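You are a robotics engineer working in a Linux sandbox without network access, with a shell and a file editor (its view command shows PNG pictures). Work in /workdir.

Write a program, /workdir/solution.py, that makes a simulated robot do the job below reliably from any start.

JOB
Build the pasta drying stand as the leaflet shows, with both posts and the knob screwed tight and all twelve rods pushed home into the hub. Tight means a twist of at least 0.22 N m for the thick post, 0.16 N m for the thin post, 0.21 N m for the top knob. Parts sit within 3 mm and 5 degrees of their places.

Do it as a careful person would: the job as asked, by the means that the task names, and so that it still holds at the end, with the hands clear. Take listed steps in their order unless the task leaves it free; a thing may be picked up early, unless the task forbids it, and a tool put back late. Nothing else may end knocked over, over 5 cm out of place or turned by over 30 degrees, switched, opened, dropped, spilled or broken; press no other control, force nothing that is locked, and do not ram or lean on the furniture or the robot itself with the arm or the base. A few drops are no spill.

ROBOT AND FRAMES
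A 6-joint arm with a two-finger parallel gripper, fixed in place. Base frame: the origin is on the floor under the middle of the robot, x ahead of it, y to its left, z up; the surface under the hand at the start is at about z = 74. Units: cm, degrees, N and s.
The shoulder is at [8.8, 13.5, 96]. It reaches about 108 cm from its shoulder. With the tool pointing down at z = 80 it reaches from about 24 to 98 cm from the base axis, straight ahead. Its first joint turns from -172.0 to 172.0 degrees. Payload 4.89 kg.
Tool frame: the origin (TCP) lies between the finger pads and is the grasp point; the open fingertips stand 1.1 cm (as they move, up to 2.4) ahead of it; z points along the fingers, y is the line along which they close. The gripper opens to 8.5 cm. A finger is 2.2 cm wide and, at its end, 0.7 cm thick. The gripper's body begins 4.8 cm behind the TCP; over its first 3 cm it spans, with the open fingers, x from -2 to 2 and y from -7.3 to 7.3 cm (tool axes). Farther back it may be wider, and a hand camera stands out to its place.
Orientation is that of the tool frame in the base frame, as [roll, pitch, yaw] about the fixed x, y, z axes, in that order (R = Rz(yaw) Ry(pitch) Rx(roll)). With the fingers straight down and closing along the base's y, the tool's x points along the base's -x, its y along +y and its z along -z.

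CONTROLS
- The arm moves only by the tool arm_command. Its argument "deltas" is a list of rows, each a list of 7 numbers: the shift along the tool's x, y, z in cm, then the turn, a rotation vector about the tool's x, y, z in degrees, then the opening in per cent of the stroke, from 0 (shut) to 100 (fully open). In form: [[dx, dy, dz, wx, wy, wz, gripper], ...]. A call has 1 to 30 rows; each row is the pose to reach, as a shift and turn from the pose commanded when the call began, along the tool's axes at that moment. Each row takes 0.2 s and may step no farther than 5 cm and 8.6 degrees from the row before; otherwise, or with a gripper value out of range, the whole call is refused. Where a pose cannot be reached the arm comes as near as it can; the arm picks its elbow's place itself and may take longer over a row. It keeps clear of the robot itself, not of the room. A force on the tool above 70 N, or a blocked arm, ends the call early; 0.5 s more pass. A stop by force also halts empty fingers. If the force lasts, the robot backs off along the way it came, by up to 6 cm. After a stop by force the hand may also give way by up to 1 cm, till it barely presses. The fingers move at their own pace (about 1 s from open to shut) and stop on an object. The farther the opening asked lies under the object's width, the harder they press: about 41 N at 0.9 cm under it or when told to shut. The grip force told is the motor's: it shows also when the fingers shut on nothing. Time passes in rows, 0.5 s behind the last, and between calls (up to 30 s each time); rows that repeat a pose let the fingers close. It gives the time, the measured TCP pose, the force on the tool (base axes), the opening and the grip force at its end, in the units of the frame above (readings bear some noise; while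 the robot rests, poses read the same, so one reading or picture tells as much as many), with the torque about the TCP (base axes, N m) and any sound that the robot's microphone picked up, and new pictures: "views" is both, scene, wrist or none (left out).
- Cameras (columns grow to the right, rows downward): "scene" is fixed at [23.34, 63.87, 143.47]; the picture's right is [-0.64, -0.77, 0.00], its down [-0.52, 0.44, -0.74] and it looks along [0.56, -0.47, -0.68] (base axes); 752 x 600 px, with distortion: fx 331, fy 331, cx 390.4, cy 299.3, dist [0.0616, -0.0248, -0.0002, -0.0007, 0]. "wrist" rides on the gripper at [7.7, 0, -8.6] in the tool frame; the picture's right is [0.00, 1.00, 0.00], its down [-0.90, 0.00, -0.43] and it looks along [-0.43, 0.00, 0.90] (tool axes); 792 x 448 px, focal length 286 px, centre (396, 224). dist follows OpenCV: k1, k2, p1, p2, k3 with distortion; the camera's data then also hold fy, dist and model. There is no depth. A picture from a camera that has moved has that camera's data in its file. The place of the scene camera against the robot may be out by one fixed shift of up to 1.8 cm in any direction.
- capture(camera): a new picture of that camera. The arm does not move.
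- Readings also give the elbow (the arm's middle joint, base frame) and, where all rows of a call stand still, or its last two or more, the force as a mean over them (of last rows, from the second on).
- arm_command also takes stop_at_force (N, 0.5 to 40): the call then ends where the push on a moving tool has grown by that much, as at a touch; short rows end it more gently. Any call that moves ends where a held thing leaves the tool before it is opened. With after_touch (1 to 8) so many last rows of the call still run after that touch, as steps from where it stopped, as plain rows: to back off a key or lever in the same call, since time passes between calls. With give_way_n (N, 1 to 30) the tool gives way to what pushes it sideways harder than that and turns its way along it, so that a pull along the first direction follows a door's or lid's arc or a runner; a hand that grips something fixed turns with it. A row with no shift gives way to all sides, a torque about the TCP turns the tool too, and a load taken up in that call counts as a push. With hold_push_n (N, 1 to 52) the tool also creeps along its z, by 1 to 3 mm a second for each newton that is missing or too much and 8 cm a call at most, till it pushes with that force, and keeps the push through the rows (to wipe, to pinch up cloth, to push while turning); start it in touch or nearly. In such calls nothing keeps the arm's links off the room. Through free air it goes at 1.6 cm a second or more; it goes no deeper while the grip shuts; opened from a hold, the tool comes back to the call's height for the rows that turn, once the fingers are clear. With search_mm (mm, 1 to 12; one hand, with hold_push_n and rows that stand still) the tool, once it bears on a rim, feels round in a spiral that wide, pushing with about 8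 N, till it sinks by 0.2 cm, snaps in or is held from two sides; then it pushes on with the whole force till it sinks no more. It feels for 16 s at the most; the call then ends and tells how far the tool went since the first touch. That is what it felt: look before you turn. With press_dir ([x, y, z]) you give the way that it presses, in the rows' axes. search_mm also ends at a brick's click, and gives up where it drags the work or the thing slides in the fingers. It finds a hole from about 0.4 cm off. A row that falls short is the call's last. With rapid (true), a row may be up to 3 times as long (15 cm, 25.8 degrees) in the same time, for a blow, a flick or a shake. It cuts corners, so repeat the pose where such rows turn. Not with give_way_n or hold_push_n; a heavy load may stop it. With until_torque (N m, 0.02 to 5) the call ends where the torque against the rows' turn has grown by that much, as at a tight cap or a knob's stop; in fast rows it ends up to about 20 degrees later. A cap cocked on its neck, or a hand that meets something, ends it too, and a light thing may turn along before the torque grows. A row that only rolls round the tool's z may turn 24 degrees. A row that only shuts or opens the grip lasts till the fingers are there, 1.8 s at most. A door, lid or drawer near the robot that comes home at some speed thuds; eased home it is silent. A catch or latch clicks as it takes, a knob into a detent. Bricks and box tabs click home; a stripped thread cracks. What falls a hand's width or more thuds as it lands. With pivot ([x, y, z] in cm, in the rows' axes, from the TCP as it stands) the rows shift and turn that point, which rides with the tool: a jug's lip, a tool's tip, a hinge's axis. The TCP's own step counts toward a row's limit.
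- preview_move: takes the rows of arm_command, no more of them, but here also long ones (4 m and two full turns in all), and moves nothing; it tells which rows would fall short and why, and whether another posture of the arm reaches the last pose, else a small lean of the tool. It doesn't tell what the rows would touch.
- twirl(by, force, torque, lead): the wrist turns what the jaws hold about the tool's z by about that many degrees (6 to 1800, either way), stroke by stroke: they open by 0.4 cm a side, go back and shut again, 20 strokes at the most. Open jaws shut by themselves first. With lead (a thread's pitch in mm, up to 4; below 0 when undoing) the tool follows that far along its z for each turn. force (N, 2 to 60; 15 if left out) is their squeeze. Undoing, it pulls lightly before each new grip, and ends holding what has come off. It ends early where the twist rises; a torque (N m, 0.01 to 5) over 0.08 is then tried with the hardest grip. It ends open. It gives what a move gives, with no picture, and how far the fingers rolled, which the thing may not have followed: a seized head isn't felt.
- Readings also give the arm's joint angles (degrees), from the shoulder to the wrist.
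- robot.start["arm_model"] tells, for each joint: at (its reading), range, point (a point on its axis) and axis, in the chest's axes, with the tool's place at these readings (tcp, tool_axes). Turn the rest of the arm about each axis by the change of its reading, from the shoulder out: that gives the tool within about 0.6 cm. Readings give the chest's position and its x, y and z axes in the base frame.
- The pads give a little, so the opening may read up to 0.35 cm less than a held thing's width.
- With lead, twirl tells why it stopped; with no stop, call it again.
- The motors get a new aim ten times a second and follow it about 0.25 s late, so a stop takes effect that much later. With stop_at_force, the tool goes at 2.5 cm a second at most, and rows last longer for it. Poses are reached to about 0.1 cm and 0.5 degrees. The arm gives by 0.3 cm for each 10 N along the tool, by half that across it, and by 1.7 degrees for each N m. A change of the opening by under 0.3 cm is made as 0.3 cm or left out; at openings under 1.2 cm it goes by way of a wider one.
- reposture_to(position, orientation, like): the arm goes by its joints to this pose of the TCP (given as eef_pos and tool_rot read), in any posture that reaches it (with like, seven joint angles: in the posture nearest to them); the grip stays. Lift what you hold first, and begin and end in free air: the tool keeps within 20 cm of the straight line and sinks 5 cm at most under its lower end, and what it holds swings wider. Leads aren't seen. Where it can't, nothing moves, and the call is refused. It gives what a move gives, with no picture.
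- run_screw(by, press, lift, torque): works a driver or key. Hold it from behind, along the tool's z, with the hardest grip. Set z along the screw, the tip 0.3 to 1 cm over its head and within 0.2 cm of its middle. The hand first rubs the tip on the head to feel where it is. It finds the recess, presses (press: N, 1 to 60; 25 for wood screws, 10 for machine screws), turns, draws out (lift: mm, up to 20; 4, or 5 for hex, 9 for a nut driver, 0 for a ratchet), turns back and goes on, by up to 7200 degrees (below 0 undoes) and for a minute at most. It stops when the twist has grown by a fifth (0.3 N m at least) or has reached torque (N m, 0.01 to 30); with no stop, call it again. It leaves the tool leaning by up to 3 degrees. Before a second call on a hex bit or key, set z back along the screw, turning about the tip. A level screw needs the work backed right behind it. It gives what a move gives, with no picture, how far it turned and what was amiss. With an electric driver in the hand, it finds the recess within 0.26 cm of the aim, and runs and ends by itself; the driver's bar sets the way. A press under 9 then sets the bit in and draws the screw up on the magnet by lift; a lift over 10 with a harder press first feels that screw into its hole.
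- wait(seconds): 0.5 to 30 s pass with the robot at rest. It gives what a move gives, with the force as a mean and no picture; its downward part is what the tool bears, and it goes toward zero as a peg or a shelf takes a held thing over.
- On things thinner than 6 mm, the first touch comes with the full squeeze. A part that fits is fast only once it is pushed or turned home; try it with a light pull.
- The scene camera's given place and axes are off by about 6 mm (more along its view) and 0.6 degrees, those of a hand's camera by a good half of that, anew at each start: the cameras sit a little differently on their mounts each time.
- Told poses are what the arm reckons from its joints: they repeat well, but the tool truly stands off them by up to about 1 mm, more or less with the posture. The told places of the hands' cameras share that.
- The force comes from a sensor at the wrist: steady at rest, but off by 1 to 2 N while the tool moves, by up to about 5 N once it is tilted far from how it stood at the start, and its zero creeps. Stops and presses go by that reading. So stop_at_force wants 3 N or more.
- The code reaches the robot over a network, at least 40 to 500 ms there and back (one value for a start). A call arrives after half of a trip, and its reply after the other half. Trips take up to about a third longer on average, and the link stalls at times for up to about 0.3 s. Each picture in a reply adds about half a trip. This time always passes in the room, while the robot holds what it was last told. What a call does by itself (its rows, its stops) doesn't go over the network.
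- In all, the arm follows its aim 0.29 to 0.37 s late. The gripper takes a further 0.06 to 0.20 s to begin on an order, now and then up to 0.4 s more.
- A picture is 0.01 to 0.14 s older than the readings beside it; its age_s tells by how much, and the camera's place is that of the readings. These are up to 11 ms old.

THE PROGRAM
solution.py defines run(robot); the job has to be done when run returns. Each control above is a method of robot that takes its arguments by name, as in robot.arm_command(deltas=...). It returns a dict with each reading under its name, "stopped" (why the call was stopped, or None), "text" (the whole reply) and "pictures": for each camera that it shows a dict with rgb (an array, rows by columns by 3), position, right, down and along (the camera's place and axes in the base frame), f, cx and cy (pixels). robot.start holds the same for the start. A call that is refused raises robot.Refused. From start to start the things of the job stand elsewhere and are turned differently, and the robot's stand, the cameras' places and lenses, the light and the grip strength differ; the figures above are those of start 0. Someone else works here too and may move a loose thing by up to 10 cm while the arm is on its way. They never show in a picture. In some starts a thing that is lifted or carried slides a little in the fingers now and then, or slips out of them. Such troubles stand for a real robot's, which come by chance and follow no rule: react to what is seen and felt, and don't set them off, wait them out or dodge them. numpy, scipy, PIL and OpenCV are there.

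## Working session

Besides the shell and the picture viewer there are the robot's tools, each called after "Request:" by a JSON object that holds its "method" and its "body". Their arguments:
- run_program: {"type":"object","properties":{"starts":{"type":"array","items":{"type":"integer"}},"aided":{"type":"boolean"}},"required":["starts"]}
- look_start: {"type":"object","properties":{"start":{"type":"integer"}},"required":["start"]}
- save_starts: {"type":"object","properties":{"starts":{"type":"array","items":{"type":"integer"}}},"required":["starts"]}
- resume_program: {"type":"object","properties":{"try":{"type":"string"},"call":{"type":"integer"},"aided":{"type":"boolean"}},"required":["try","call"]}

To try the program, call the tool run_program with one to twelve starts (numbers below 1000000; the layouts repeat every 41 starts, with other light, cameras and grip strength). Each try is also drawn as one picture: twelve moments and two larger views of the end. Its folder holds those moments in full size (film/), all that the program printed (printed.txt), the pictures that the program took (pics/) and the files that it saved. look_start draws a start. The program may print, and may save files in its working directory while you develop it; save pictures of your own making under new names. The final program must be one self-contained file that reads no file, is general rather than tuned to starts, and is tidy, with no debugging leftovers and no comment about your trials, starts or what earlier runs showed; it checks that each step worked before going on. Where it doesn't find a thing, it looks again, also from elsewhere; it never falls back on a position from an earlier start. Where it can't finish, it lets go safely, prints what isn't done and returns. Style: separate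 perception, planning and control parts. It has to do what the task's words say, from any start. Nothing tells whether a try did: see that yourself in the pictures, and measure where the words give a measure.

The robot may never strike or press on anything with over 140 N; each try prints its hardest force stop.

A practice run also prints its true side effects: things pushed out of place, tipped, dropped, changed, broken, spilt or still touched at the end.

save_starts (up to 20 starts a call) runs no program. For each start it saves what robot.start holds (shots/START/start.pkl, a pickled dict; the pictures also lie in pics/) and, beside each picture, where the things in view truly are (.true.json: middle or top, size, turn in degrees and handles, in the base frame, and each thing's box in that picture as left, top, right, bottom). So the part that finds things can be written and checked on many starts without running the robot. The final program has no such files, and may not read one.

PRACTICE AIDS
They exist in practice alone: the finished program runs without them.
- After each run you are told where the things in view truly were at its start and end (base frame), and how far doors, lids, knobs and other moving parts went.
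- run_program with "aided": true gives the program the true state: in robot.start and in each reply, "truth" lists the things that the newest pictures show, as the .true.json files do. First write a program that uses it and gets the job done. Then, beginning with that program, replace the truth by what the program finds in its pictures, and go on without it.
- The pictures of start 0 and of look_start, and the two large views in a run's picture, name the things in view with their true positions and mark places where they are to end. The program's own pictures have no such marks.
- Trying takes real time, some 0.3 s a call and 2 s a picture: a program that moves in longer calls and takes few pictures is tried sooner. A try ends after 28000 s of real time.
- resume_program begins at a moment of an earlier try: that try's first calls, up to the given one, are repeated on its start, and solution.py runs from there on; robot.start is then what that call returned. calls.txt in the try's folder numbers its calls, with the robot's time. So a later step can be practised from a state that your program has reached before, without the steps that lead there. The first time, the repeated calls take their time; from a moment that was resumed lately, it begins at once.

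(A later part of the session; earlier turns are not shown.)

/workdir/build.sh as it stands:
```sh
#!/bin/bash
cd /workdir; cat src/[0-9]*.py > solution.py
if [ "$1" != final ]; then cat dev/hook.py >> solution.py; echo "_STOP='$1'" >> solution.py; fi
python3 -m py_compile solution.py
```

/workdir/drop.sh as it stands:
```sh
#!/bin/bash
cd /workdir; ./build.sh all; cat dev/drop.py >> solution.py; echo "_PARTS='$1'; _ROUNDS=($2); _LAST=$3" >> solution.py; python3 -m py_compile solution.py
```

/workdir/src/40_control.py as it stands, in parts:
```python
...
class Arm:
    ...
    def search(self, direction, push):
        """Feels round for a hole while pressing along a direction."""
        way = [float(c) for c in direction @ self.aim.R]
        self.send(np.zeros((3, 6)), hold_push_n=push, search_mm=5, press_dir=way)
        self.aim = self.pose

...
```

View /workdir/runs/042_start93/film.png

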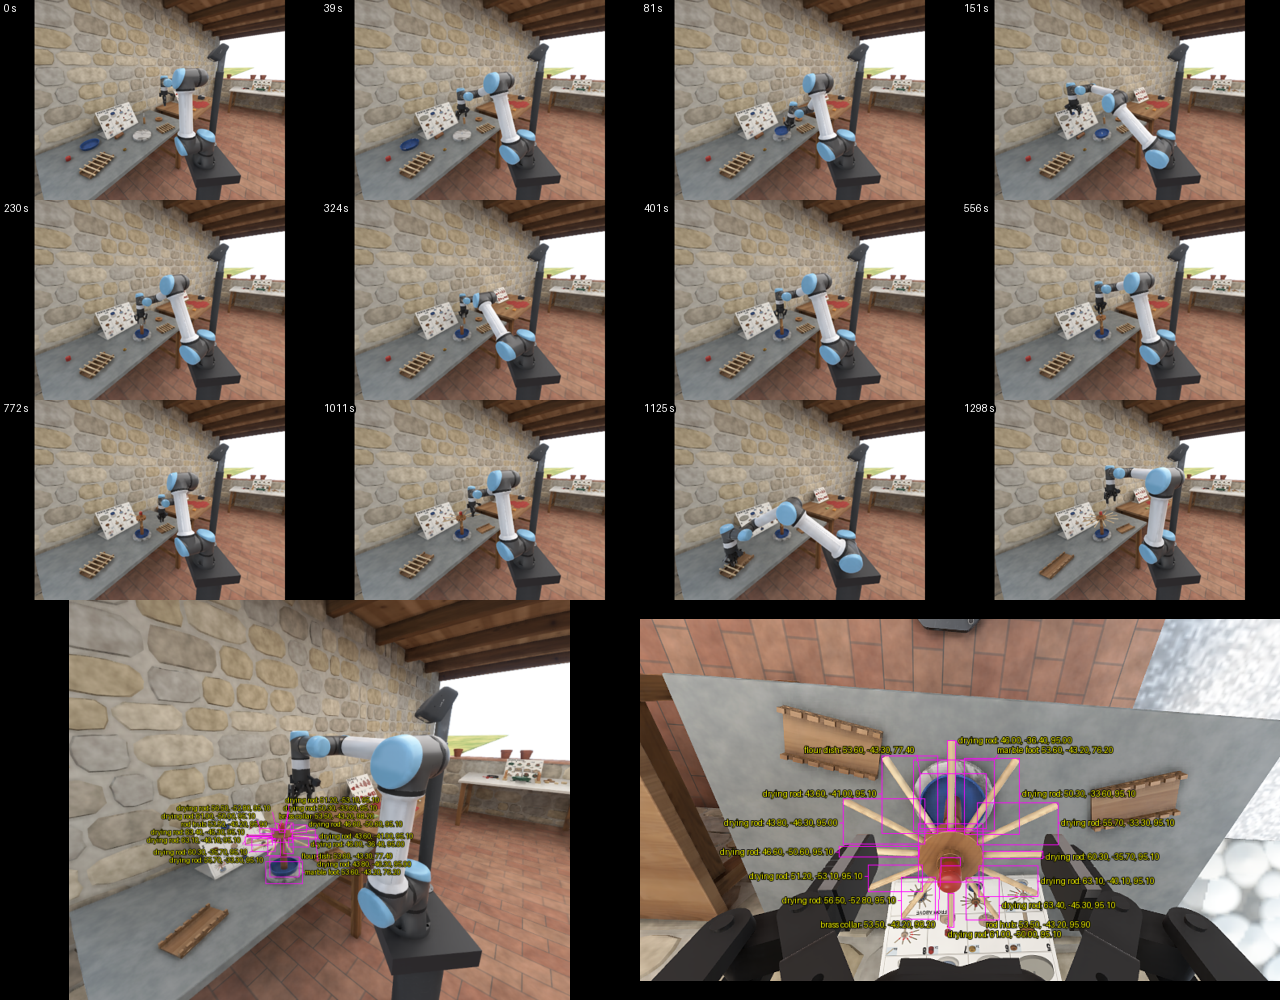

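```bash
cd /workdir && python3 - <<'E'
import glob,re,numpy as np
free=[];rest=[]
for d in sorted(glob.glob('runs/042*')):
    L=open(d+'/log.txt').read().split('\n')
    for i,l in enumerate(L):
        if l.startswith('>> tighten'):
            z=re.search(r'Tz (\S+)',L[i-1])[1]; s=[]
            for m in L[i+1:]:
                if not m.startswith(' c') or 'tighten' not in m: break
                tz=re.search(r'Tz (\S+)',m)[1]
                if '/grip' in m: s.append('| G%s(%s)'%(re.search(r' w \S+ (\S+)',m)[1],tz))
                elif 'wrench' in m: s.append(tz)
            print(d[9:],l[11:16],'zero',z,*s)
E
```

```text
start102 thick zero 0.0 | G21.4(-0.04) 0.05 0.03 0.04 0.05 | G0.1(0.0)
start102 thick zero -0.01 | G21.4(-0.03) 0.25 0.34 0.42 0.29 | G0.0(0.0)
start102 thin  zero 0.0 | G21.9(0.0) 0.17 0.25 0.28 0.28 | G0.0(0.0)
start102 top k zero -0.01 | G20.9(-0.02) 0.18 0.22 0.11 0.25 | G36.5(0.19) 0.33 0.45 0.49 0.48 | G0.1(0.0)
start104 thick zero 0.01 | G17.0(0.04) 0.14 0.28 0.23 0.15 | G27.9(0.15) 0.46 0.44 0.25 0.42 | G0.1(0.0)
start104 thin  zero 0.0 | G16.8(-0.01) 0.17 0.16 0.25 0.19 | G0.0(0.01)
start104 top k zero 0.0 | G16.9(0.0) 0.19 0.24 0.21 0.24 | G28.3(0.03) 0.37 0.43 0.32 0.28 | G0.0(0.0)
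start110 thick zero -0.01 | G32.6(-0.02) 0.19 0.37 0.32 0.41 | G0.1(-0.01)
start110 thin  zero -0.01 | G31.6(-0.01) 0.25 0.27 0.22 0.34 | G0.0(-0.01)
start110 top k zero -0.01 | G30.2(0.0) 0.27 0.23 0.2 0.31 | G0.0(0.0)
start112 thick zero 0.01 | G31.9(0.0) 0.08 0.23 0.43 0.32 | G0.1(0.0)
start112 thin  zero 0.0 | G24.8(-0.01) 0.05 0.15 0.21 0.26 | G0.0(0.0)
start112 top k zero 0.01 | G25.0(0.0) 0.2 0.3 0.29 0.31 | G0.0(-0.01)
start80 thick zero 0.01 | G24.7(0.0) 0.03 0.04 0.02 0.04 | G0.1(0.01)
start80 thick zero -0.01 | G24.6(0.0) 0.31 0.32 0.31 0.44 | G0.1(0.01)
start80 thin  zero 0.01 | G24.3(0.02) 0.17 0.25 0.29 0.33 | G0.1(0.0)
start80 top k zero 0.01 | G24.7(0.01) 0.31 0.24 0.22 0.31 | G0.1(0.02)
start84 thick zero -0.01 | G18.6(-0.02) 0.26 0.18 0.23 0.29 | G18.0(0.23) 0.22 0.17 0.3 0.21 | G23.4(0.22) 0.2 0.37 0.3 0.15 | G0.1(0.0)
start84 thin  zero -0.01 | G18.4(-0.01) 0.11 0.14 0.18 0.19 | G18.5(0.11) 0.16 0.12 0.19 0.26 | G0.0(-0.03)
start84 top k zero -0.01 | G18.5(-0.01) 0.13 0.14 0.16 0.19 | G18.2(0.1) 0.16 0.17 0.21 0.19 | G23.5(0.17) 0.17 0.11 0.22 0.22 | G22.0(0.12) 0.12 0.26 0.24 0.25 | G0.1(-0.01)
start87 thick zero 0.01 | G19.6(0.0) 0.4 0.33 0.27 0.35 | G0.1(0.02)
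start87 thin  zero 0.02 | G18.9(0.0) 0.22 0.24 0.27 0.3 | G0.1(0.01)
start87 top k zero -0.01 | G19.8(-0.02) 0.29 0.29 0.26 0.24 | G0.1(0.0)
start93 thick zero 0.06 | G17.1(0.1) 0.3 0.26 0.37 0.32 | G23.4(0.14) 0.33 0.52 0.42 0.34 | G0.0(0.04)
start93 thin  zero 0.03 | G16.9(0.03) 0.19 0.25 0.29 0.3 | G0.1(0.02)
start93 top k zero 0.04 | G17.7(0.03) 0.29 0.31 0.27 0.24 | G22.7(0.23) 0.41 0.4 0.35 0.37 | G0.0(0.02)
start95 thick zero -0.01 | G18.3(0.02) 0.21 0.24 0.28 0.37 | G0.0(-0.01)
start95 thin  zero -0.01 | G18.4(-0.02) 0.08 0.17 0.18 0.25 | G0.2(0.0)
start95 top k zero -0.01 | G18.8(-0.01) 0.13 0.21 0.21 0.18 | G24.1(0.15) 0.26 0.29 0.24 0.22 | G0.0(-0.01)
start96 thick zero -0.01 | G17.2(0.0) 0.14 0.25 0.34 0.26 | G0.2(0.0)
start96 thin  zero -0.01 | G16.7(0.0) 0.15 0.19 0.23 0.16 | G0.0(-0.01)
start96 top k zero -0.03 | G16.9(-0.02) 0.15 0.2 0.22 0.2 | G23.4(0.18) 0.2 0.12 0.26 0.28 | G0.1(-0.01)
start98 thick zero 0.03 | G16.3(0.02) 0.19 0.25 0.26 0.19 | G25.9(0.23) 0.35 0.41 0.31 0.36 | G0.1(0.02)
start98 thin  zero 0.01 | G16.6(0.02) 0.18 0.23 0.16 0.13 | G26.1(0.15) 0.29 0.3 0.38 0.26 | G0.1(0.02)
start98 top k zero 0.0 | G17.8(0.0) 0.21 0.15 0.16 0.2 | G26.7(0.17) 0.34 0.29 0.28 0.28 | G0.1(0.0)
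start99 thick zero 0.0 | G18.4(-0.05) 0.39 0.3 0.25 0.37 | G0.0(0.0)
start99 thin  zero 0.01 | G17.6(0.0) 0.16 0.17 0.23 0.26 | G0.0(0.01)
start99 top k zero 0.0 | G17.6(0.0) 0.18 0.28 0.26 0.23 | G30.6(0.03) 0.29 0.28 0.35 0.41 | G0.1(0.0)
```

```bash
cd /workdir && cp -r src dev/src_v7 && ./drop.sh "flour dish thick post thin post rod hub brass collar top knob drying rod" "1,3,5,7,9,10,11" 12 && tail -1 solution.py
```

```text
_PARTS='flour dish thick post thin post rod hub brass collar top knob drying rod'; _ROUNDS=(1,3,5,7,9,10,11); _LAST=12
```

Request:
{"method": "run_program", "body": {"starts": [10,14,23,29,34,3]}}

```text
start 10: the program ran to its end; ended at 324 s after 163 calls; force stops 0; side effects: none; picture: runs/043_start10/film.png
truly, at the start (base frame, cm): marble foot middle [66.6, -32.9, 76.2], turned -160.0 degrees; flour dish middle [102.3, -21.9, 75.2], turned -81.0 degrees; rod hub middle [53.6, -70.6, 75.8], turned 100.0 degrees; brass collar middle [77.9, -53.1, 74.5], turned 103.0 degrees; drying rod middle [86.1, 2.6, 76.1], turned -11.0 degrees; drying rod middle [85.5, -0.5, 76.1], turned -11.0 degrees; drying rod middle [84.9, -3.7, 76.1], turned -11.0 degrees; drying rod middle [84.3, -6.8, 76.1], turned -11.0 degrees; drying rod middle [83.6, -9.9, 76.1], turned -11.0 degrees; drying rod middle [83.0, -13.1, 76.1], turned -11.0 degrees; drying rod middle [47.6, -40.4, 76.1], turned -31.0 degrees; drying rod middle [45.9, -43.2, 76.1], turned -31.0 degrees; drying rod middle [44.3, -45.9, 76.1], turned -31.0 degrees; drying rod middle [42.6, -48.7, 76.1], turned -31.0 degrees; drying rod middle [41.0, -51.4, 76.1], turned -31.0 degrees; drying rod middle [39.3, -54.1, 76.1], turned -31.0 degrees
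truly, at the end (base frame, cm): marble foot middle [66.6, -32.9, 76.2], turned -161.0 degrees; flour dish middle [66.6, -32.9, 77.4], turned -102.0 degrees; rod hub middle [53.6, -70.6, 75.8], turned 100.0 degrees; brass collar middle [77.9, -53.1, 74.5], turned 103.0 degrees; drying rod middle [86.1, 2.6, 76.1], turned -11.0 degrees; drying rod middle [85.5, -0.5, 76.1], turned -11.0 degrees; drying rod middle [84.9, -3.7, 76.1], turned -11.0 degrees; drying rod middle [84.3, -6.8, 76.1], turned -11.0 degrees; drying rod middle [83.6, -9.9, 76.1], turned -11.0 degrees; drying rod middle [83.0, -13.1, 76.1], turned -11.0 degrees; drying rod middle [47.6, -40.4, 76.1], turned -31.0 degrees; drying rod middle [45.9, -43.2, 76.1], turned -31.0 degrees; drying rod middle [44.3, -45.9, 76.1], turned -31.0 degrees; drying rod middle [42.6, -48.7, 76.1], turned -31.0 degrees; drying rod middle [41.0, -51.4, 76.1], turned -31.0 degrees; drying rod middle [39.3, -54.1, 76.1], turned -31.0 degrees
Trying again: practice drop of the flour dish.
Trying again: practice drop of the thick post.
The thick post is tight at 0.46 N m.
Trying again: practice drop of the thin post.
Not finished (the thin post was not found). Left to do: thin post not on, rod hub not on, brass collar not on, top knob not on, 12 rods not home.

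start 14: the program ran to its end; ended at 742 s after 303 calls; force stops 0; side effects: none; picture: runs/043_start14/film.png
truly, at the start (base frame, cm): marble foot middle [69.0, -24.5, 76.2], turned -36.0 degrees; flour dish middle [99.0, -15.0, 75.2], turned -147.0 degrees; rod hub middle [53.4, -65.9, 75.8], turned 155.0 degrees; brass collar middle [63.8, -5.9, 74.5], turned -61.0 degrees; drying rod middle [86.0, 17.5, 76.1], turned -54.0 degrees; drying rod middle [83.4, 15.7, 76.1], turned -54.0 degrees; drying rod middle [80.8, 13.8, 76.1], turned -54.0 degrees; drying rod middle [78.2, 11.9, 76.1], turned -54.0 degrees; drying rod middle [75.6, 10.0, 76.1], turned -54.0 degrees; drying rod middle [73.0, 8.1, 76.1], turned -54.0 degrees; drying rod middle [45.4, -21.8, 76.1], turned -52.0 degrees; drying rod middle [42.9, -23.8, 76.1], turned -52.0 degrees; drying rod middle [40.4, -25.8, 76.1], turned -52.0 degrees; drying rod middle [37.9, -27.7, 76.1], turned -52.0 degrees; drying rod middle [35.3, -29.7, 76.1], turned -52.0 degrees; drying rod middle [32.8, -31.7, 76.1], turned -52.0 degrees
truly, at the end (base frame, cm): marble foot middle [69.1, -24.4, 76.2], turned -35.0 degrees; flour dish middle [69.2, -24.4, 77.4], turned -166.0 degrees; rod hub middle [69.1, -24.5, 95.9], turned -169.0 degrees; brass collar middle [63.9, -13.5, 74.5], turned -116.0 degrees; drying rod middle [86.0, 17.5, 76.1], turned -54.0 degrees; drying rod middle [83.4, 15.7, 76.1], turned -54.0 degrees; drying rod middle [80.8, 13.8, 76.1], turned -54.0 degrees; drying rod middle [78.2, 11.9, 76.1], turned -54.0 degrees; drying rod middle [75.6, 10.0, 76.1], turned -54.0 degrees; drying rod middle [73.0, 8.1, 76.1], turned -54.0 degrees; drying rod middle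 [45.4, -21.8, 76.1], turned -52.0 degrees; drying rod middle [42.9, -23.8, 76.1], turned -52.0 degrees; drying rod middle [40.4, -25.8, 76.1], turned -52.0 degrees; drying rod middle [37.9, -27.7, 76.1], turned -52.0 degrees; drying rod middle [35.3, -29.7, 76.1], turned -52.0 degrees; drying rod middle [32.8, -31.7, 76.1], turned -52.0 degrees
Trying again: practice drop of the flour dish.
Trying again: practice drop of the thick post.
The thick post is tight at 0.34 N m.
Trying again: practice drop of the thin post.
The thin post is tight at 0.26 N m.
Trying again: practice drop of the rod hub.
Trying again: practice drop of the brass collar.
Trying again: the brass collar is not in the hand.
Trying again: the brass collar is not between the fingers.
Trying again: the brass collar is out of reach.
Not finished (the brass collar is out of reach). Left to do: brass collar not on, top knob not on, 12 rods not home.

start 23: the program ran to its end; ended at 2049 s after 843 calls; force stops 0; side effects: none; picture: runs/043_start23/film.png
truly, at the start (base frame, cm): marble foot middle [64.7, -21.7, 76.2], turned 174.0 degrees; flour dish middle [93.4, -14.9, 75.2], turned 45.0 degrees; rod hub middle [20.8, -55.4, 75.8], turned 155.0 degrees; brass collar middle [102.2, -5.0, 74.5], turned 177.0 degrees; drying rod middle [83.6, 9.0, 76.1], turned -31.0 degrees; drying rod middle [81.9, 6.3, 76.1], turned -31.0 degrees; drying rod middle [80.3, 3.5, 76.1], turned -31.0 degrees; drying rod middle [78.6, 0.8, 76.1], turned -31.0 degrees; drying rod middle [77.0, -2.0, 76.1], turned -31.0 degrees; drying rod middle [75.4, -4.7, 76.1], turned -31.0 degrees; drying rod middle [46.5, -40.5, 76.1], turned -21.0 degrees; drying rod middle [45.4, -43.5,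 76.1], turned -21.0 degrees; drying rod middle [44.3, -46.5, 76.1], turned -21.0 degrees; drying rod middle [43.1, -49.5, 76.1], turned -21.0 degrees; drying rod middle [42.0, -52.5, 76.1], turned -21.0 degrees; drying rod middle [40.9, -55.5, 76.1], turned -21.0 degrees
truly, at the end (base frame, cm): marble foot middle [64.7, -21.6, 76.2], turned 174.0 degrees; flour dish middle [64.7, -21.6, 77.4], turned 28.0 degrees; rod hub middle [64.8, -21.6, 95.9], turned -133.0 degrees; brass collar middle [64.7, -21.6, 98.2], turned 22.0 degrees; drying rod middle [52.7, -6.5, 74.5], turned -46.0 degrees; drying rod middle [57.8, -29.0, 95.1], turned -133.0 degrees; drying rod middle [71.7, -14.2, 95.1], turned 47.0 degrees; drying rod middle [62.6, -31.5, 95.1], turned -102.0 degrees; drying rod middle [67.8, -31.3, 95.1], turned -72.0 degrees; drying rod middle [72.1, -28.6, 95.1], turned -44.0 degrees; drying rod middle [74.6, -23.9, 95.0], turned 167.0 degrees; drying rod middle [74.5, -18.7, 95.0], turned -163.0 degrees; drying rod middle [67.1, -11.8, 95.1], turned -103.0 degrees; drying rod middle [61.8, -12.0, 95.1], turned -73.0 degrees; drying rod middle [57.4, -14.7, 95.1], turned -43.0 degrees; drying rod middle [54.9, -19.4, 95.1], turned -13.0 degrees
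Trying again: practice drop of the flour dish.
Trying again: practice drop of the thick post.
The thick post is tight at 0.30 N m.
Trying again: practice drop of the thin post.
The thin post is tight at 0.30 N m.
Trying again: practice drop of the rod hub.
Trying again: a move was stopped: stopped in row 3: the held thing left the tool; the commanded pose is now the measured one.
Trying again: practice drop of the brass collar.
Trying again: practice drop of the top knob.
The top knob is tight at 0.33 N m.
Trying again: practice drop of the drying rod.
Trying again: practice drop of the drying rod.
Trying again: practice drop of the drying rod.
Trying again: practice drop of the drying rod.
Trying again: practice drop of the drying rod.
Trying again: practice drop of the drying rod.
Not finished (the drying rod was not found). Left to do: 1 rods not home.

start 29: the program ran to its end; ended at 1557 s after 662 calls; force stops 0; side effects: ps rod on the floor; ps rod on the floor; picture: runs/043_start29/film.png
truly, at the start (base frame, cm): marble foot middle [49.1, -30.2, 76.2], turned 111.0 degrees; flour dish middle [88.4, -26.5, 75.2], turned 43.0 degrees; rod hub middle [40.0, -79.1, 75.8], turned 171.0 degrees; brass collar middle [66.9, -17.9, 74.5], turned 7.0 degrees; drying rod middle [88.6, 0.2, 76.1], turned -70.0 degrees; drying rod middle [85.6, -0.9, 76.1], turned -70.0 degrees; drying rod middle [82.6, -2.0, 76.1], turned -70.0 degrees; drying rod middle [79.6, -3.1, 76.1], turned -70.0 degrees; drying rod middle [76.6, -4.2, 76.1], turned -70.0 degrees; drying rod middle [73.6, -5.3, 76.1], turned -70.0 degrees; drying rod middle [37.4, -47.2, 76.1], turned -16.0 degrees; drying rod middle [36.5, -50.3, 76.1], turned -16.0 degrees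; drying rod middle [35.6, -53.4, 76.1], turned -16.0 degrees; drying rod middle [34.7, -56.5, 76.1], turned -16.0 degrees; drying rod middle [33.8, -59.5, 76.1], turned -16.0 degrees; drying rod middle [32.9, -62.6, 76.1], turned -16.0 degrees
truly, at the end (base frame, cm): marble foot middle [49.1, -30.2, 76.2], turned 111.0 degrees; flour dish middle [49.2, -30.1, 77.4], turned 25.0 degrees; rod hub middle [49.2, -30.1, 95.9], turned -165.0 degrees; brass collar middle [49.1, -30.2, 98.2], turned -8.0 degrees; drying rod middle [56.3, -22.9, 95.1], turned 45.0 degrees; drying rod middle [56.3, -37.3, 95.0], turned -46.0 degrees; drying rod middle [51.9, -39.9, 95.1], turned 105.0 degrees; drying rod middle [46.5, -39.9, 95.0], turned -106.0 degrees; drying rod middle [42.0, -37.3, 95.1], turned -135.0 degrees; drying rod middle [39.4, -32.8, 95.1], turned 15.0 degrees; drying rod middle [42.0, -23.0, 95.1], turned -44.0 degrees; drying rod middle [27.9, -24.7, 0.5], turned -58.0 degrees; drying rod middle [46.5, -20.4, 95.1], turned -75.0 degrees; drying rod middle [39.4, -27.6, 95.1], turned -15.0 degrees; drying rod middle [51.8, -20.4, 95.1], turned 75.0 degrees; thick post middle [49.1, -30.2, 82.0], turned 168.0 degrees
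Trying again: practice drop of the flour dish.
Trying again: practice drop of the thick post.
The thick post is tight at 0.47 N m.
Trying again: practice drop of the thin post.
The thin post is tight at 0.30 N m.
Trying again: practice drop of the rod hub.
Trying again: practice drop of the brass collar.
Trying again: practice drop of the top knob.
The top knob is tight at 0.32 N m.
Trying again: practice drop of the drying rod.
Trying again: practice drop of the drying rod.
Trying again: practice drop of the drying rod.
Trying again: practice drop of the drying rod.
Trying again: practice drop of the drying rod.
Not finished (the drying rod was not found). Left to do: 2 rods not home.

start 34: the program ran to its end; ended at 1669 s after 746 calls; force stops 0; side effects: none; picture: runs/043_start34/film.png
truly, at the start (base frame, cm): marble foot middle [72.8, -17.1, 76.2], turned -64.0 degrees; flour dish middle [103.1, -10.5, 75.2], turned -130.0 degrees; rod hub middle [55.3, -59.3, 75.8], turned 112.0 degrees; brass collar middle [86.5, -33.2, 74.5], turned 167.0 degrees; drying rod middle [93.2, 11.5, 76.1], turned -77.0 degrees; drying rod middle [90.0, 10.7, 76.1], turned -77.0 degrees; drying rod middle [86.9, 10.0, 76.1], turned -77.0 degrees; drying rod middle [83.8, 9.3, 76.1], turned -77.0 degrees; drying rod middle [80.7, 8.5, 76.1], turned -77.0 degrees; drying rod middle [77.6, 7.8, 76.1], turned -77.0 degrees; drying rod middle [51.3, -41.7, 76.1], turned -53.0 degrees; drying rod middle [48.7, -43.6, 76.1], turned -53.0 degrees; drying rod middle [46.2, -45.5, 76.1], turned -53.0 degrees; drying rod middle [43.6, -47.4, 76.1], turned -53.0 degrees; drying rod middle [41.0, -49.4, 76.1], turned -53.0 degrees; drying rod middle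 [38.5, -51.3, 76.1], turned -53.0 degrees
truly, at the end (base frame, cm): marble foot middle [72.8, -17.1, 76.2], turned -64.0 degrees; flour dish middle [72.8, -17.1, 77.4], turned -151.0 degrees; rod hub middle [72.7, -17.1, 95.9], turned 165.0 degrees; brass collar middle [72.8, -17.1, 98.2], turned 126.0 degrees; drying rod middle [63.0, -19.6, 95.1], turned -165.0 degrees; drying rod middle [65.5, -24.2, 95.1], turned -135.0 degrees; drying rod middle [70.2, -26.9, 95.0], turned -104.0 degrees; drying rod middle [75.4, -26.9, 95.1], turned -75.0 degrees; drying rod middle [84.9, -20.0, 77.1], turned 159.0 degrees; drying rod middle [79.8, -24.3, 95.1], turned -45.0 degrees; drying rod middle [83.6, -20.0, 94.7], turned -15.0 degrees; drying rod middle [63.0, -14.4, 95.1], turned -15.0 degrees; drying rod middle [82.5, -14.5, 95.1], turned -165.0 degrees; drying rod middle [65.6, -9.9, 95.1], turned -45.0 degrees; drying rod middle [70.2, -7.3, 95.1], turned 105.0 degrees; drying rod middle [75.4, -7.3, 95.1], turned -105.0 degrees
Trying again: practice drop of the flour dish.
Trying again: practice drop of the thick post.
The thick post is tight at 0.55 N m.
Trying again: practice drop of the thin post.
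The thin post is tight at 0.32 N m.
Trying again: practice drop of the rod hub.
Trying again: practice drop of the brass collar.
Trying again: the brass collar is not in the hand.
Trying again: practice drop of the top knob.
The top knob is tight at 0.43 N m.
Trying again: practice drop of the drying rod.
Trying again: practice drop of the drying rod.
Trying again: the drying rod is not in the hand.
Trying again: practice drop of the drying rod.
Trying again: practice drop of the drying rod.
Trying again: practice drop of the drying rod.
Trying again: practice drop of the drying rod.
Not finished (no rod can be brought to the next hole). Left to do: 1 rods not home.

start 3: the program ran to its end; ended at 649 s after 325 calls; force stops 0; side effects: ps knob on the floor; picture: runs/043_start3/film.png
truly, at the start (base frame, cm): marble foot middle [65.4, -27.6, 76.2], turned -17.0 degrees; flour dish middle [99.2, -13.5, 75.2], turned -124.0 degrees; rod hub middle [45.3, -60.4, 75.8], turned -15.0 degrees; brass collar middle [57.7, -12.4, 74.5], turned 131.0 degrees; drying rod middle [90.5, 16.0, 76.1], turned -40.0 degrees; drying rod middle [88.4, 13.5, 76.1], turned -40.0 degrees; drying rod middle [86.4, 11.1, 76.1], turned -40.0 degrees; drying rod middle [84.3, 8.6, 76.1], turned -40.0 degrees; drying rod middle [82.3, 6.1, 76.1], turned -40.0 degrees; drying rod middle [80.3, 3.7, 76.1], turned -40.0 degrees; drying rod middle [46.9, -38.8, 76.1], turned -69.0 degrees; drying rod middle [43.9, -40.0, 76.1], turned -69.0 degrees; drying rod middle [40.9, -41.1, 76.1], turned -69.0 degrees; drying rod middle [37.9, -42.2, 76.1], turned -69.0 degrees; drying rod middle [34.9, -43.4, 76.1], turned -69.0 degrees; drying rod middle [31.9, -44.5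, 76.1], turned -69.0 degrees
truly, at the end (base frame, cm): marble foot middle [65.4, -27.5, 76.2], turned -17.0 degrees; flour dish middle [65.4, -27.6, 77.4], turned -149.0 degrees; rod hub middle [65.5, -27.5, 95.9], turned 27.0 degrees; brass collar middle [65.4, -27.6, 98.2], turned 30.0 degrees; drying rod middle [90.5, 16.0, 76.1], turned -40.0 degrees; drying rod middle [88.4, 13.5, 76.1], turned -40.0 degrees; drying rod middle [86.4, 11.1, 76.1], turned -40.0 degrees; drying rod middle [84.3, 8.6, 76.1], turned -40.0 degrees; drying rod middle [82.3, 6.1, 76.1], turned -40.0 degrees; drying rod middle [80.3, 3.7, 76.1], turned -40.0 degrees; drying rod middle [46.7, -38.9, 76.1], turned -69.0 degrees; drying rod middle [43.8, -40.0, 76.1], turned -69.0 degrees; drying rod middle [40.8, -41.1, 76.1], turned -69.0 degrees; drying rod middle [37.8, -42.3, 76.1], turned -69.0 degrees; drying rod middle [34.8, -43.4, 76.1], turned -69.0 degrees; drying rod middle [31.8, -44.5, 76.1], turned -69.0 degrees
Trying again: practice drop of the flour dish.
Trying again: practice drop of the thick post.
The thick post is tight at 0.41 N m.
Trying again: practice drop of the thin post.
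The thin post is tight at 0.28 N m.
Trying again: practice drop of the rod hub.
Trying again: practice drop of the brass collar.
Trying again: practice drop of the top knob.
Not finished (the top knob was not found). Left to do: top knob not on, 12 rods not home.
```

```bash
cd /workdir; grep -A60 '## drop thin' runs/043_start10/log.txt | grep -v '^ c' | cut -c1-150 | head -50; echo; grep -A200 '## drop brass' runs/043_start14/log.txt | cut -c1-170 | head -70
```

```text
## drop thin post [0.39,-5.81,19.72] [0.,-0.,1.]
!! put_on practice drop of the thin post
>> recover
>> inspect thin post
 look 30
 look 31
  fit fit_mounted thin post [66.22,-33.13,89.59] d [-0.34,-0.08,-0.26] ang 0.0 sup 0.16
  fit fit_mounted thin post [66.32,-33.2,90.46] d [-0.23,-0.16,-0.19] ang 0.0 sup 0.04
  fit fit_mounted thin post [66.45,-33.22,91.43] d [-0.11,-0.17,-0.02] ang 0.0 sup 0.01
  seat thin post [-0.34,-0.08,-0.26] sup 0.16
>> seek thin post 
 look 32
 look 33
 look 34
 look 35
 look 36
 look 37
 look 38
  fit fit_fallen thin post [44.21,-48.06,74.93] d [-0.01,-0.08,-0.47] ang 0.7 sup 0.37
  fit fit_fallen thin post [44.03,-48.02,75.42] d [-0.18,-0.04,0.02] ang 3.9 sup 0.25
  fit fit_fallen thin post [44.2,-48.06,74.94] d [-0.01,-0.08,-0.46] ang 8.9 sup 0.35
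  fit fit_fallen thin post [44.2,-48.06,74.93] d [-0.01,-0.08,-0.47] ang 10.3 sup 0.37
  fit fit_fallen thin post [44.05,-48.06,75.8] d [-0.17,-0.08,0.4] ang 9.5 sup 0.26
  fit fit_fallen thin post [54.35,-72.71,76.85] d [-0.86,-0.73,-0.15] ang 3.7 sup 0.28
  fit fit_fallen thin post [54.88,-73.17,76.58] d [-0.33,-1.19,-0.42] ang 14.2 sup 0.21
  fit fit_fallen thin post [54.25,-72.76,77.02] d [-0.96,-0.77,0.02] ang 5.9 sup 0.22
  fit fit_fallen thin post [55.16,-72.88,76.31] d [-0.06,-0.9,-0.69] ang 13.1 sup 0.45
  fit fit_fallen thin post [54.84,-73.33,76.1] d [-0.38,-1.35,-0.9] ang 8.3 sup 0.45
  fit fit_fallen thin post [54.81,-69.26,75.97] d [0.09,-1.28,-1.03] ang 3.1 sup 0.43
  fit fit_fallen thin post [54.52,-69.55,75.96] d [-0.2,-1.56,-1.04] ang 18.2 sup 0.51
  fit fit_fallen thin post [54.82,-69.32,75.9] d [0.11,-1.33,-1.1] ang 7.5 sup 0.45
  fit fit_fallen thin post [54.96,-69.29,75.82] d [0.24,-1.31,-1.18] ang 12.3 sup 0.45
  fit fit_fallen thin post [55.04,-66.7,77.75] d [0.32,1.29,0.75] ang 7.8 sup 0.40
 look 39
 look 40
 look 41
 look 42
  fit fit_fallen thin post [44.22,-48.08,74.92] d [0.01,-0.1,-0.48] ang 0.8 sup 0.38
  fit fit_fallen thin post [44.06,-48.02,75.38] d [-0.16,-0.04,-0.02] ang 4.7 sup 0.27
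  fit fit_fallen thin post [44.22,-48.08,74.92] d [0.01,-0.09,-0.48] ang 9.4 sup 0.37
  fit fit_fallen thin post [44.22,-48.07,74.92] d [0.,-0.09,-0.48] ang 11.0 sup 0.39
  fit fit_fallen thin post [44.3,-48.22,75.61] d [0.09,-0.24,0.21] ang 6.8 sup 0.26
  fit fit_fallen thin post [53.92,-68.86,77.01] d [0.21,-0.37,0.01] ang 5.7 sup 0.25
  fit fit_fallen thin post [53.73,-69.04,76.54] d [0.02,-0.56,-0.46] ang 6.2 sup 0.24
  fit fit_fallen thin post [53.96,-68.74,76.99] d [0.25,-0.26,-0.01] ang 3.8 sup 0.22

## drop brass collar [-2.58,9.27,24.28] [-0.,-0.,1.]
!! put_on practice drop of the brass collar
>> recover
 c196 t591 let_go/grip 2 [66.47,-15.2,100.31] e [0.01,0.,0.04] er [-0.2,0.,0.] q7 -3 F [0.5,0.8,-0.5] Tz -0.02 w 4.43 0.0  
 c197 t593 draw_back/travel 4 [66.43,-15.17,105.27] e [-0.03,0.03,0.] er [-0.2,0.,0.] q7 -3 F [0.9,0.,0.2] Tz -0.02 w 4.43 0.0  
>> inspect brass collar
 c198 t595 go/travel 5 [66.4,-23.55,108.37] e [0.04,-0.05,-0.05] er [0.1,0.2,-0.1] q7 -13 F [0.4,1.,-0.3] Tz -0.05 w 4.43 0.0  
 c199 t597 go/grip 2 [66.4,-23.54,108.36] e [0.03,-0.02,-0.04] er [0.,0.1,-0.] q7 -13 F [0.2,1.,-0.2] Tz -0.04 w 8.53 0.1  
 look 59
 c200 t600 go/travel 7 [66.35,-25.48,108.46] e [0.04,0.02,0.04] er [0.1,-0.1,0.1] q7 -59 F [0.6,1.,-0.2] Tz -0.03 w 8.53 0.2  
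 look 60
  fit fit_mounted brass collar [69.04,-24.54,98.1] d [-0.04,0.02,-0.1] ang 0.0 sup 0.00
  fit fit_mounted brass collar [69.16,-24.53,99.18] d [0.08,0.03,0.18] ang 0.0 sup 0.00
  fit fit_mounted brass collar [69.,-24.57,99.61] d [-0.08,-0.01,-0.19] ang 0.0 sup 0.00
  seat brass collar [-0.04,0.02,-0.1] sup 0.00
>> seek brass collar 
 c201 t604 go/travel 7 [62.89,-14.23,101.47] e [0.01,0.07,-0.03] er [0.2,-0.1,0.1] q7 -13 F [-0.3,-0.5,0.2] Tz -0.03 w 8.53 0.1  
 look 61
 c202 t608 go/travel 12 [64.91,-18.59,101.51] e [-0.05,-0.01,0.01] er [-0.1,-0.1,-0.] q7 -96 F [0.4,0.9,0.3] Tz -0.04 w 8.53 0.0  
 look 62
 c203 t614 go/travel 23 [66.77,-11.45,101.49] e [0.03,0.06,-0.01] er [0.2,-0.2,-0.] q7 71 F [0.1,-0.7,-0.1] Tz -0.02 w 8.53 0.1  
 look 63
  fit fit_fallen brass collar [65.05,-13.41,74.36] d [-0.42,-0.21,-0.14] ang 3.4 sup 0.83
  fit fit_fallen brass collar [64.92,-13.68,75.39] d [-0.05,0.02,-0.01] ang 12.8 sup 0.51
  fit fit_fallen brass collar [65.03,-13.43,74.48] d [0.06,0.27,-0.92] ang 20.6 sup 0.72
  fit fit_fallen brass collar [64.81,-13.81,75.94] d [-0.16,-0.11,0.54] ang 5.0 sup 0.46
  fit fit_fallen brass collar [65.06,-13.52,74.33] d [0.09,0.18,-1.07] ang 18.0 sup 0.78
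  fit fit_fallen brass collar [65.06,-13.42,74.49] d [0.09,0.28,-0.91] ang 18.5 sup 0.82
  fit fit_fallen brass collar [64.92,-13.02,74.77] d [-0.05,-0.32,-0.63] ang 6.0 sup 0.51
  fit fit_fallen brass collar [65.01,-13.3,74.44] d [0.04,-0.6,-0.96] ang 10.2 sup 0.68
  fit fit_fallen brass collar [65.09,-13.07,73.96] d [0.12,-0.37,-1.44] ang 12.8 sup 0.65
  fit fit_fallen brass collar [65.06,-13.43,74.56] d [0.09,-0.73,-0.84] ang 17.8 sup 0.68
  fit fit_fallen brass collar [65.05,-13.41,74.54] d [0.08,-0.71,-0.86] ang 15.1 sup 0.84
  fit fit_fallen brass collar [65.05,-13.41,74.39] d [0.08,0.29,-1.71] ang 3.4 sup 0.83
  fit fit_fallen brass collar [64.85,-13.89,76.45] d [0.38,-0.19,-0.55] ang 12.2 sup 0.39
  fit fit_fallen brass collar [65.07,-13.46,74.74] d [0.6,0.24,-2.26] ang 19.9 sup 0.68
  fit fit_fallen brass collar [64.85,-13.84,76.09] d [0.38,-0.14,-0.91] ang 12.2 sup 0.61
  fit fit_fallen brass collar [65.04,-13.39,74.79] d [0.57,0.31,-2.21] ang 20.1 sup 0.79
  fit fit_fallen brass collar [65.04,-13.39,74.64] d [0.57,0.31,-2.36] ang 16.0 sup 0.87
  fit fit_fallen brass collar [64.31,-13.19,76.34] d [-0.16,-0.49,-0.66] ang 4.7 sup 0.35
  fit fit_fallen brass collar [65.05,-13.4,74.75] d [0.58,-0.7,-2.25] ang 21.3 sup 0.87
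  fit fit_fallen brass collar [64.32,-13.27,75.81] d [-0.15,-0.57,-1.19] ang 8.4 sup 0.40
  fit fit_fallen brass collar [64.85,-13.35,75.32] d [0.38,-0.65,-1.68] ang 14.2 sup 0.70
  fit fit_fallen brass collar [64.97,-13.4,74.89] d [0.5,-0.7,-2.11] ang 10.2 sup 0.79
  fit fit_fallen brass collar [64.92,-13.37,75.29] d [0.45,-0.17,-1.81] ang 9.7 sup 0.68
  fit fit_fallen brass collar [65.06,-13.4,74.7] d [0.59,-0.2,-2.4] ang 5.7 sup 0.91
  fit fit_fallen brass collar [65.04,-13.37,74.79] d [0.57,-0.17,-2.31] ang 3.4 sup 0.97
  fit fit_fallen brass collar [65.03,-13.33,74.76] d [0.56,-0.13,-2.34] ang 5.5 sup 0.84
  fit fit_fallen brass collar [65.04,-13.41,74.56] d [0.57,-0.21,-2.54] ang 1.5 sup 0.86
  fit fit_fallen brass collar [65.03,-13.42,74.71] d [0.56,-0.22,-2.39] ang 6.0 sup 0.93
  fit fit_fallen brass collar [65.07,-13.43,74.68] d [0.6,-0.23,-2.42] ang 3.6 sup 0.89
  fit fit_fallen brass collar [64.4,-13.4,77.22] d [-0.07,-0.2,-0.78] ang 10.6 sup 0.32
  fit fit_fallen brass collar [64.97,-13.39,74.99] d [0.5,-0.19,-3.01] ang 10.1 sup 0.82
  fit fit_fallen brass collar [64.76,-13.37,75.67] d [0.29,-0.17,-2.33] ang 12.3 sup 0.68
  fit fit_fallen brass collar [65.08,-12.94,77.25] d [0.61,0.26,-0.75] ang 11.2 sup 0.33
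  fit fit_fallen brass collar [65.05,-13.39,74.96] d [0.58,-0.19,-3.04] ang 20.1 sup 0.81
## found brass collar [-4.04,11.19,0.79] [0.22,0.47,0.86] cpu 2
>> put_on brass collar
>> shift brass collar 
>> take brass collar brass collar
 c204 t622 go/travel 9 [67.95,-13.28,85.61] e [0.01,-0.03,-0.06] er [0.2,0.3,0.1] q7 66 F [0.1,0.2,-0.3] Tz -0.02 w 4.54 0.1  
 look 64
  fit fit_loose brass collar [65.1,-13.34,74.79] d [0.06,0.03,-0.] ang 2.5 sup 0.82
  loose resight brass collar [65.1,-13.34,74.79] d [0.06,0.03,-0.] ang 2.5 sup 0.82 agr 0.77
 c205 t624 take/travel 2 [67.77,-13.34,83.68] e [-0.,0.01,0.02] er [-0.4,-0.2,-0.1] q7 67 F [0.8,-0.5,0.7] Tz -0.04 w 4.54 0.0  
 c206 t628 take/feel 17 [65.79,-12.96,76.99] e [0.04,-0.03,0.02] er [-0.,-0.1,-0.2] q7 67 F [1.9,0.4,-0.4] Tz 0.01 w 4.54 0.1  
 look 65
  fit fit_loose brass collar [65.1,-13.17,74.78] d [0.01,0.17,-0.01] ang 2.5 sup 0.77
  loose take brass collar [65.1,-13.17,74.78] d [0.01,0.17,-0.01] ang 2.5 sup 0.77 agr 0.77
 c207 t632 take/grip 2 [65.87,-12.99,77.26] e [0.12,-0.06,0.29] er [-0.,-0.2,-0.1] q7 67 F [2.5,0.7,6.5] Tz 0.03 w 0.0 12.7  
```

```bash
cd /workdir && tac runs/043_start23/log.txt | sed '/## drop/q' | tac | grep -v '^ c' | cut -c1-150 | awk 'NR<70'
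```

```text
## drop drying rod [-15.84,-2.34,18.87] [-0.96,0.28,0.]
!! insert_rod practice drop of the drying rod
>> recover
>> inspect drying rod
 look 203
 look 204
  fit fit_mounted drying rod [55.01,-19.35,95.21] d [0.16,-0.17,-0.09] ang 1.4 sup 0.02
  fit fit_mounted drying rod [54.19,-19.03,95.31] d [0.11,-0.03,0.01] ang 0.0 sup 0.01
  fit fit_mounted drying rod [53.24,-18.83,95.41] d [-0.06,-0.02,0.11] ang 0.8 sup 0.01
  rodend az 167 ex -0.19 yaw 1.1 droop -0.8 sup 0.02
>> seek drying rod 
 look 205
 look 206
 look 207
  fit fit_fallen drying rod [48.97,-23.87,74.59] d [-0.02,-0.16,0.09] ang 0.3 sup 0.94
  fit fit_fallen drying rod [55.9,-9.,73.81] d [-0.09,0.21,-0.69] ang 10.9 sup 0.57
  fit fit_fallen drying rod [56.13,-8.9,73.56] d [0.14,0.31,-0.94] ang 26.1 sup 0.53
  fit fit_fallen drying rod [57.06,-9.77,73.54] d [1.07,-0.56,-0.96] ang 12.8 sup 0.48
  fit fit_fallen drying rod [56.22,-9.39,73.89] d [0.23,-0.18,-0.61] ang 2.6 sup 0.57
  fit fit_fallen drying rod [56.05,-9.56,74.29] d [0.06,-0.35,-0.21] ang 9.9 sup 0.56
  fit fit_fallen drying rod [48.97,-23.87,74.6] d [-0.02,-0.16,-1.5] ang 1.5 sup 0.94
  fit fit_fallen drying rod [62.28,-33.33,94.97] d [2.79,-1.12,-2.03] ang 2.2 sup 0.75
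  fit fit_fallen drying rod [60.66,-13.29,96.09] d [1.17,-0.08,-0.91] ang 24.2 sup 0.47
  fit fit_fallen drying rod [61.95,-12.36,95.23] d [2.46,0.85,-1.77] ang 17.7 sup 0.29
  fit fit_fallen drying rod [61.16,-12.16,95.58] d [1.67,1.05,-1.42] ang 12.7 sup 0.60
  fit fit_fallen drying rod [60.36,-11.8,95.97] d [0.87,1.41,-1.03] ang 37.3 sup 0.49
  fit fit_fallen drying rod [59.9,-11.64,96.21] d [0.41,1.57,-0.79] ang 43.0 sup 0.51
  fit fit_fallen drying rod [57.88,-28.88,95.07] d [1.39,-1.67,-1.93] ang 6.6 sup 0.95
  fit fit_fallen drying rod [62.7,-31.4,95.04] d [1.71,-0.19,-1.26] ang 4.2 sup 0.97
  fit fit_fallen drying rod [57.89,-28.88,95.06] d [0.9,-1.17,-1.24] ang 3.4 sup 0.95
  fit fit_fallen drying rod [62.93,-30.27,95.1] d [2.94,0.44,-1.2] ang 5.5 sup 0.97
  fit fit_fallen drying rod [60.95,-11.67,95.6] d [0.96,0.04,-0.7] ang 11.3 sup 0.61
  fit fit_fallen drying rod [61.72,-10.14,94.48] d [1.73,1.57,-1.82] ang 15.7 sup 0.33
  fit fit_fallen drying rod [61.73,-11.4,95.12] d [1.74,0.31,-1.18] ang 10.4 sup 0.81
  fit fit_fallen drying rod [60.3,-10.3,95.69] d [0.31,1.41,-0.61] ang 16.0 sup 0.58
  fit fit_fallen drying rod [61.5,-10.77,95.12] d [1.51,0.94,-1.18] ang 25.3 sup 0.61
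## found drying rod [-15.72,-2.38,0.51] [-0.96,0.28,0.] cpu 2
>> take drying rod 
 look 208
  fit fit_loose drying rod [48.95,-23.86,74.5] d [-0.02,0.01,-0.] ang 0.0 sup 0.95
  fit fit_loose drying rod [48.14,-23.62,74.5] d [0.33,-0.1,-0.] ang 0.0 sup 0.89
  fit fit_loose drying rod [50.08,-24.2,74.51] d [-0.04,0.01,-0.] ang 0.0 sup 0.84
  loose resight drying rod [48.95,-23.86,74.5] d [-0.02,0.01,-0.] ang 0.0 sup 0.95 agr 0.82
 look 209
  fit fit_loose drying rod [48.95,-23.88,74.5] d [0.01,-0.01,0.] ang 0.0 sup 0.97
  fit fit_loose drying rod [48.77,-23.82,74.51] d [0.98,-0.3,0.] ang 0.0 sup 0.91
  fit fit_loose drying rod [49.93,-24.16,74.51] d [-0.17,0.04,0.] ang 0.0 sup 0.86
  loose take drying rod [48.95,-23.88,74.5] d [0.01,-0.01,0.] ang 0.0 sup 0.97 agr 0.84
 look 210
  fit take drying rod [48.97,-23.78,74.51] d [0.01,0.1,0.] ang 0.2 sup 0.89
  fit fit_held drying rod [48.97,-23.78,74.49] d [0.,-0.,-0.01] ang 0.7 sup 0.91
>> insert_rod
 look 211
>> check_load 
  load [-6.31,0.05,2.07] [1.,0.,-0.] agr 0.90 0.93 slid 0.00
  fit stand_in_place flour dish [64.69,-21.42,77.4] d [0.,0.06,-0.] ang 0.0 sup 0.90
  hole -0.02
  fit fit_held drying rod [51.37,-18.33,95.32] d [-0.02,0.01,0.] ang 0.5 sup 0.84
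  push az 167 bank -0 front 1 True [-0.11,0.03,0.05]
>> seek drying rod
 look 212
 look 213
 look 214
 look 215
  fit fit_fallen drying rod [92.74,-30.73,74.85] d [-0.44,-0.27,0.35] ang 2.8 sup 0.41
  fit fit_fallen drying rod [93.61,-30.18,74.45] d [0.44,0.29,-0.05] ang 10.8 sup 0.11
  fit fit_fallen drying rod [92.05,-31.22,75.01] d [-1.13,-0.75,0.51] ang 8.9 sup 0.42
  fit fit_fallen drying rod [92.19,-30.41,75.32] d [-0.98,0.06,0.82] ang 10.0 sup 0.43
  fit fit_fallen drying rod [91.43,-31.13,74.46] d [-1.75,-0.67,-0.04] ang 16.4 sup 0.09
```

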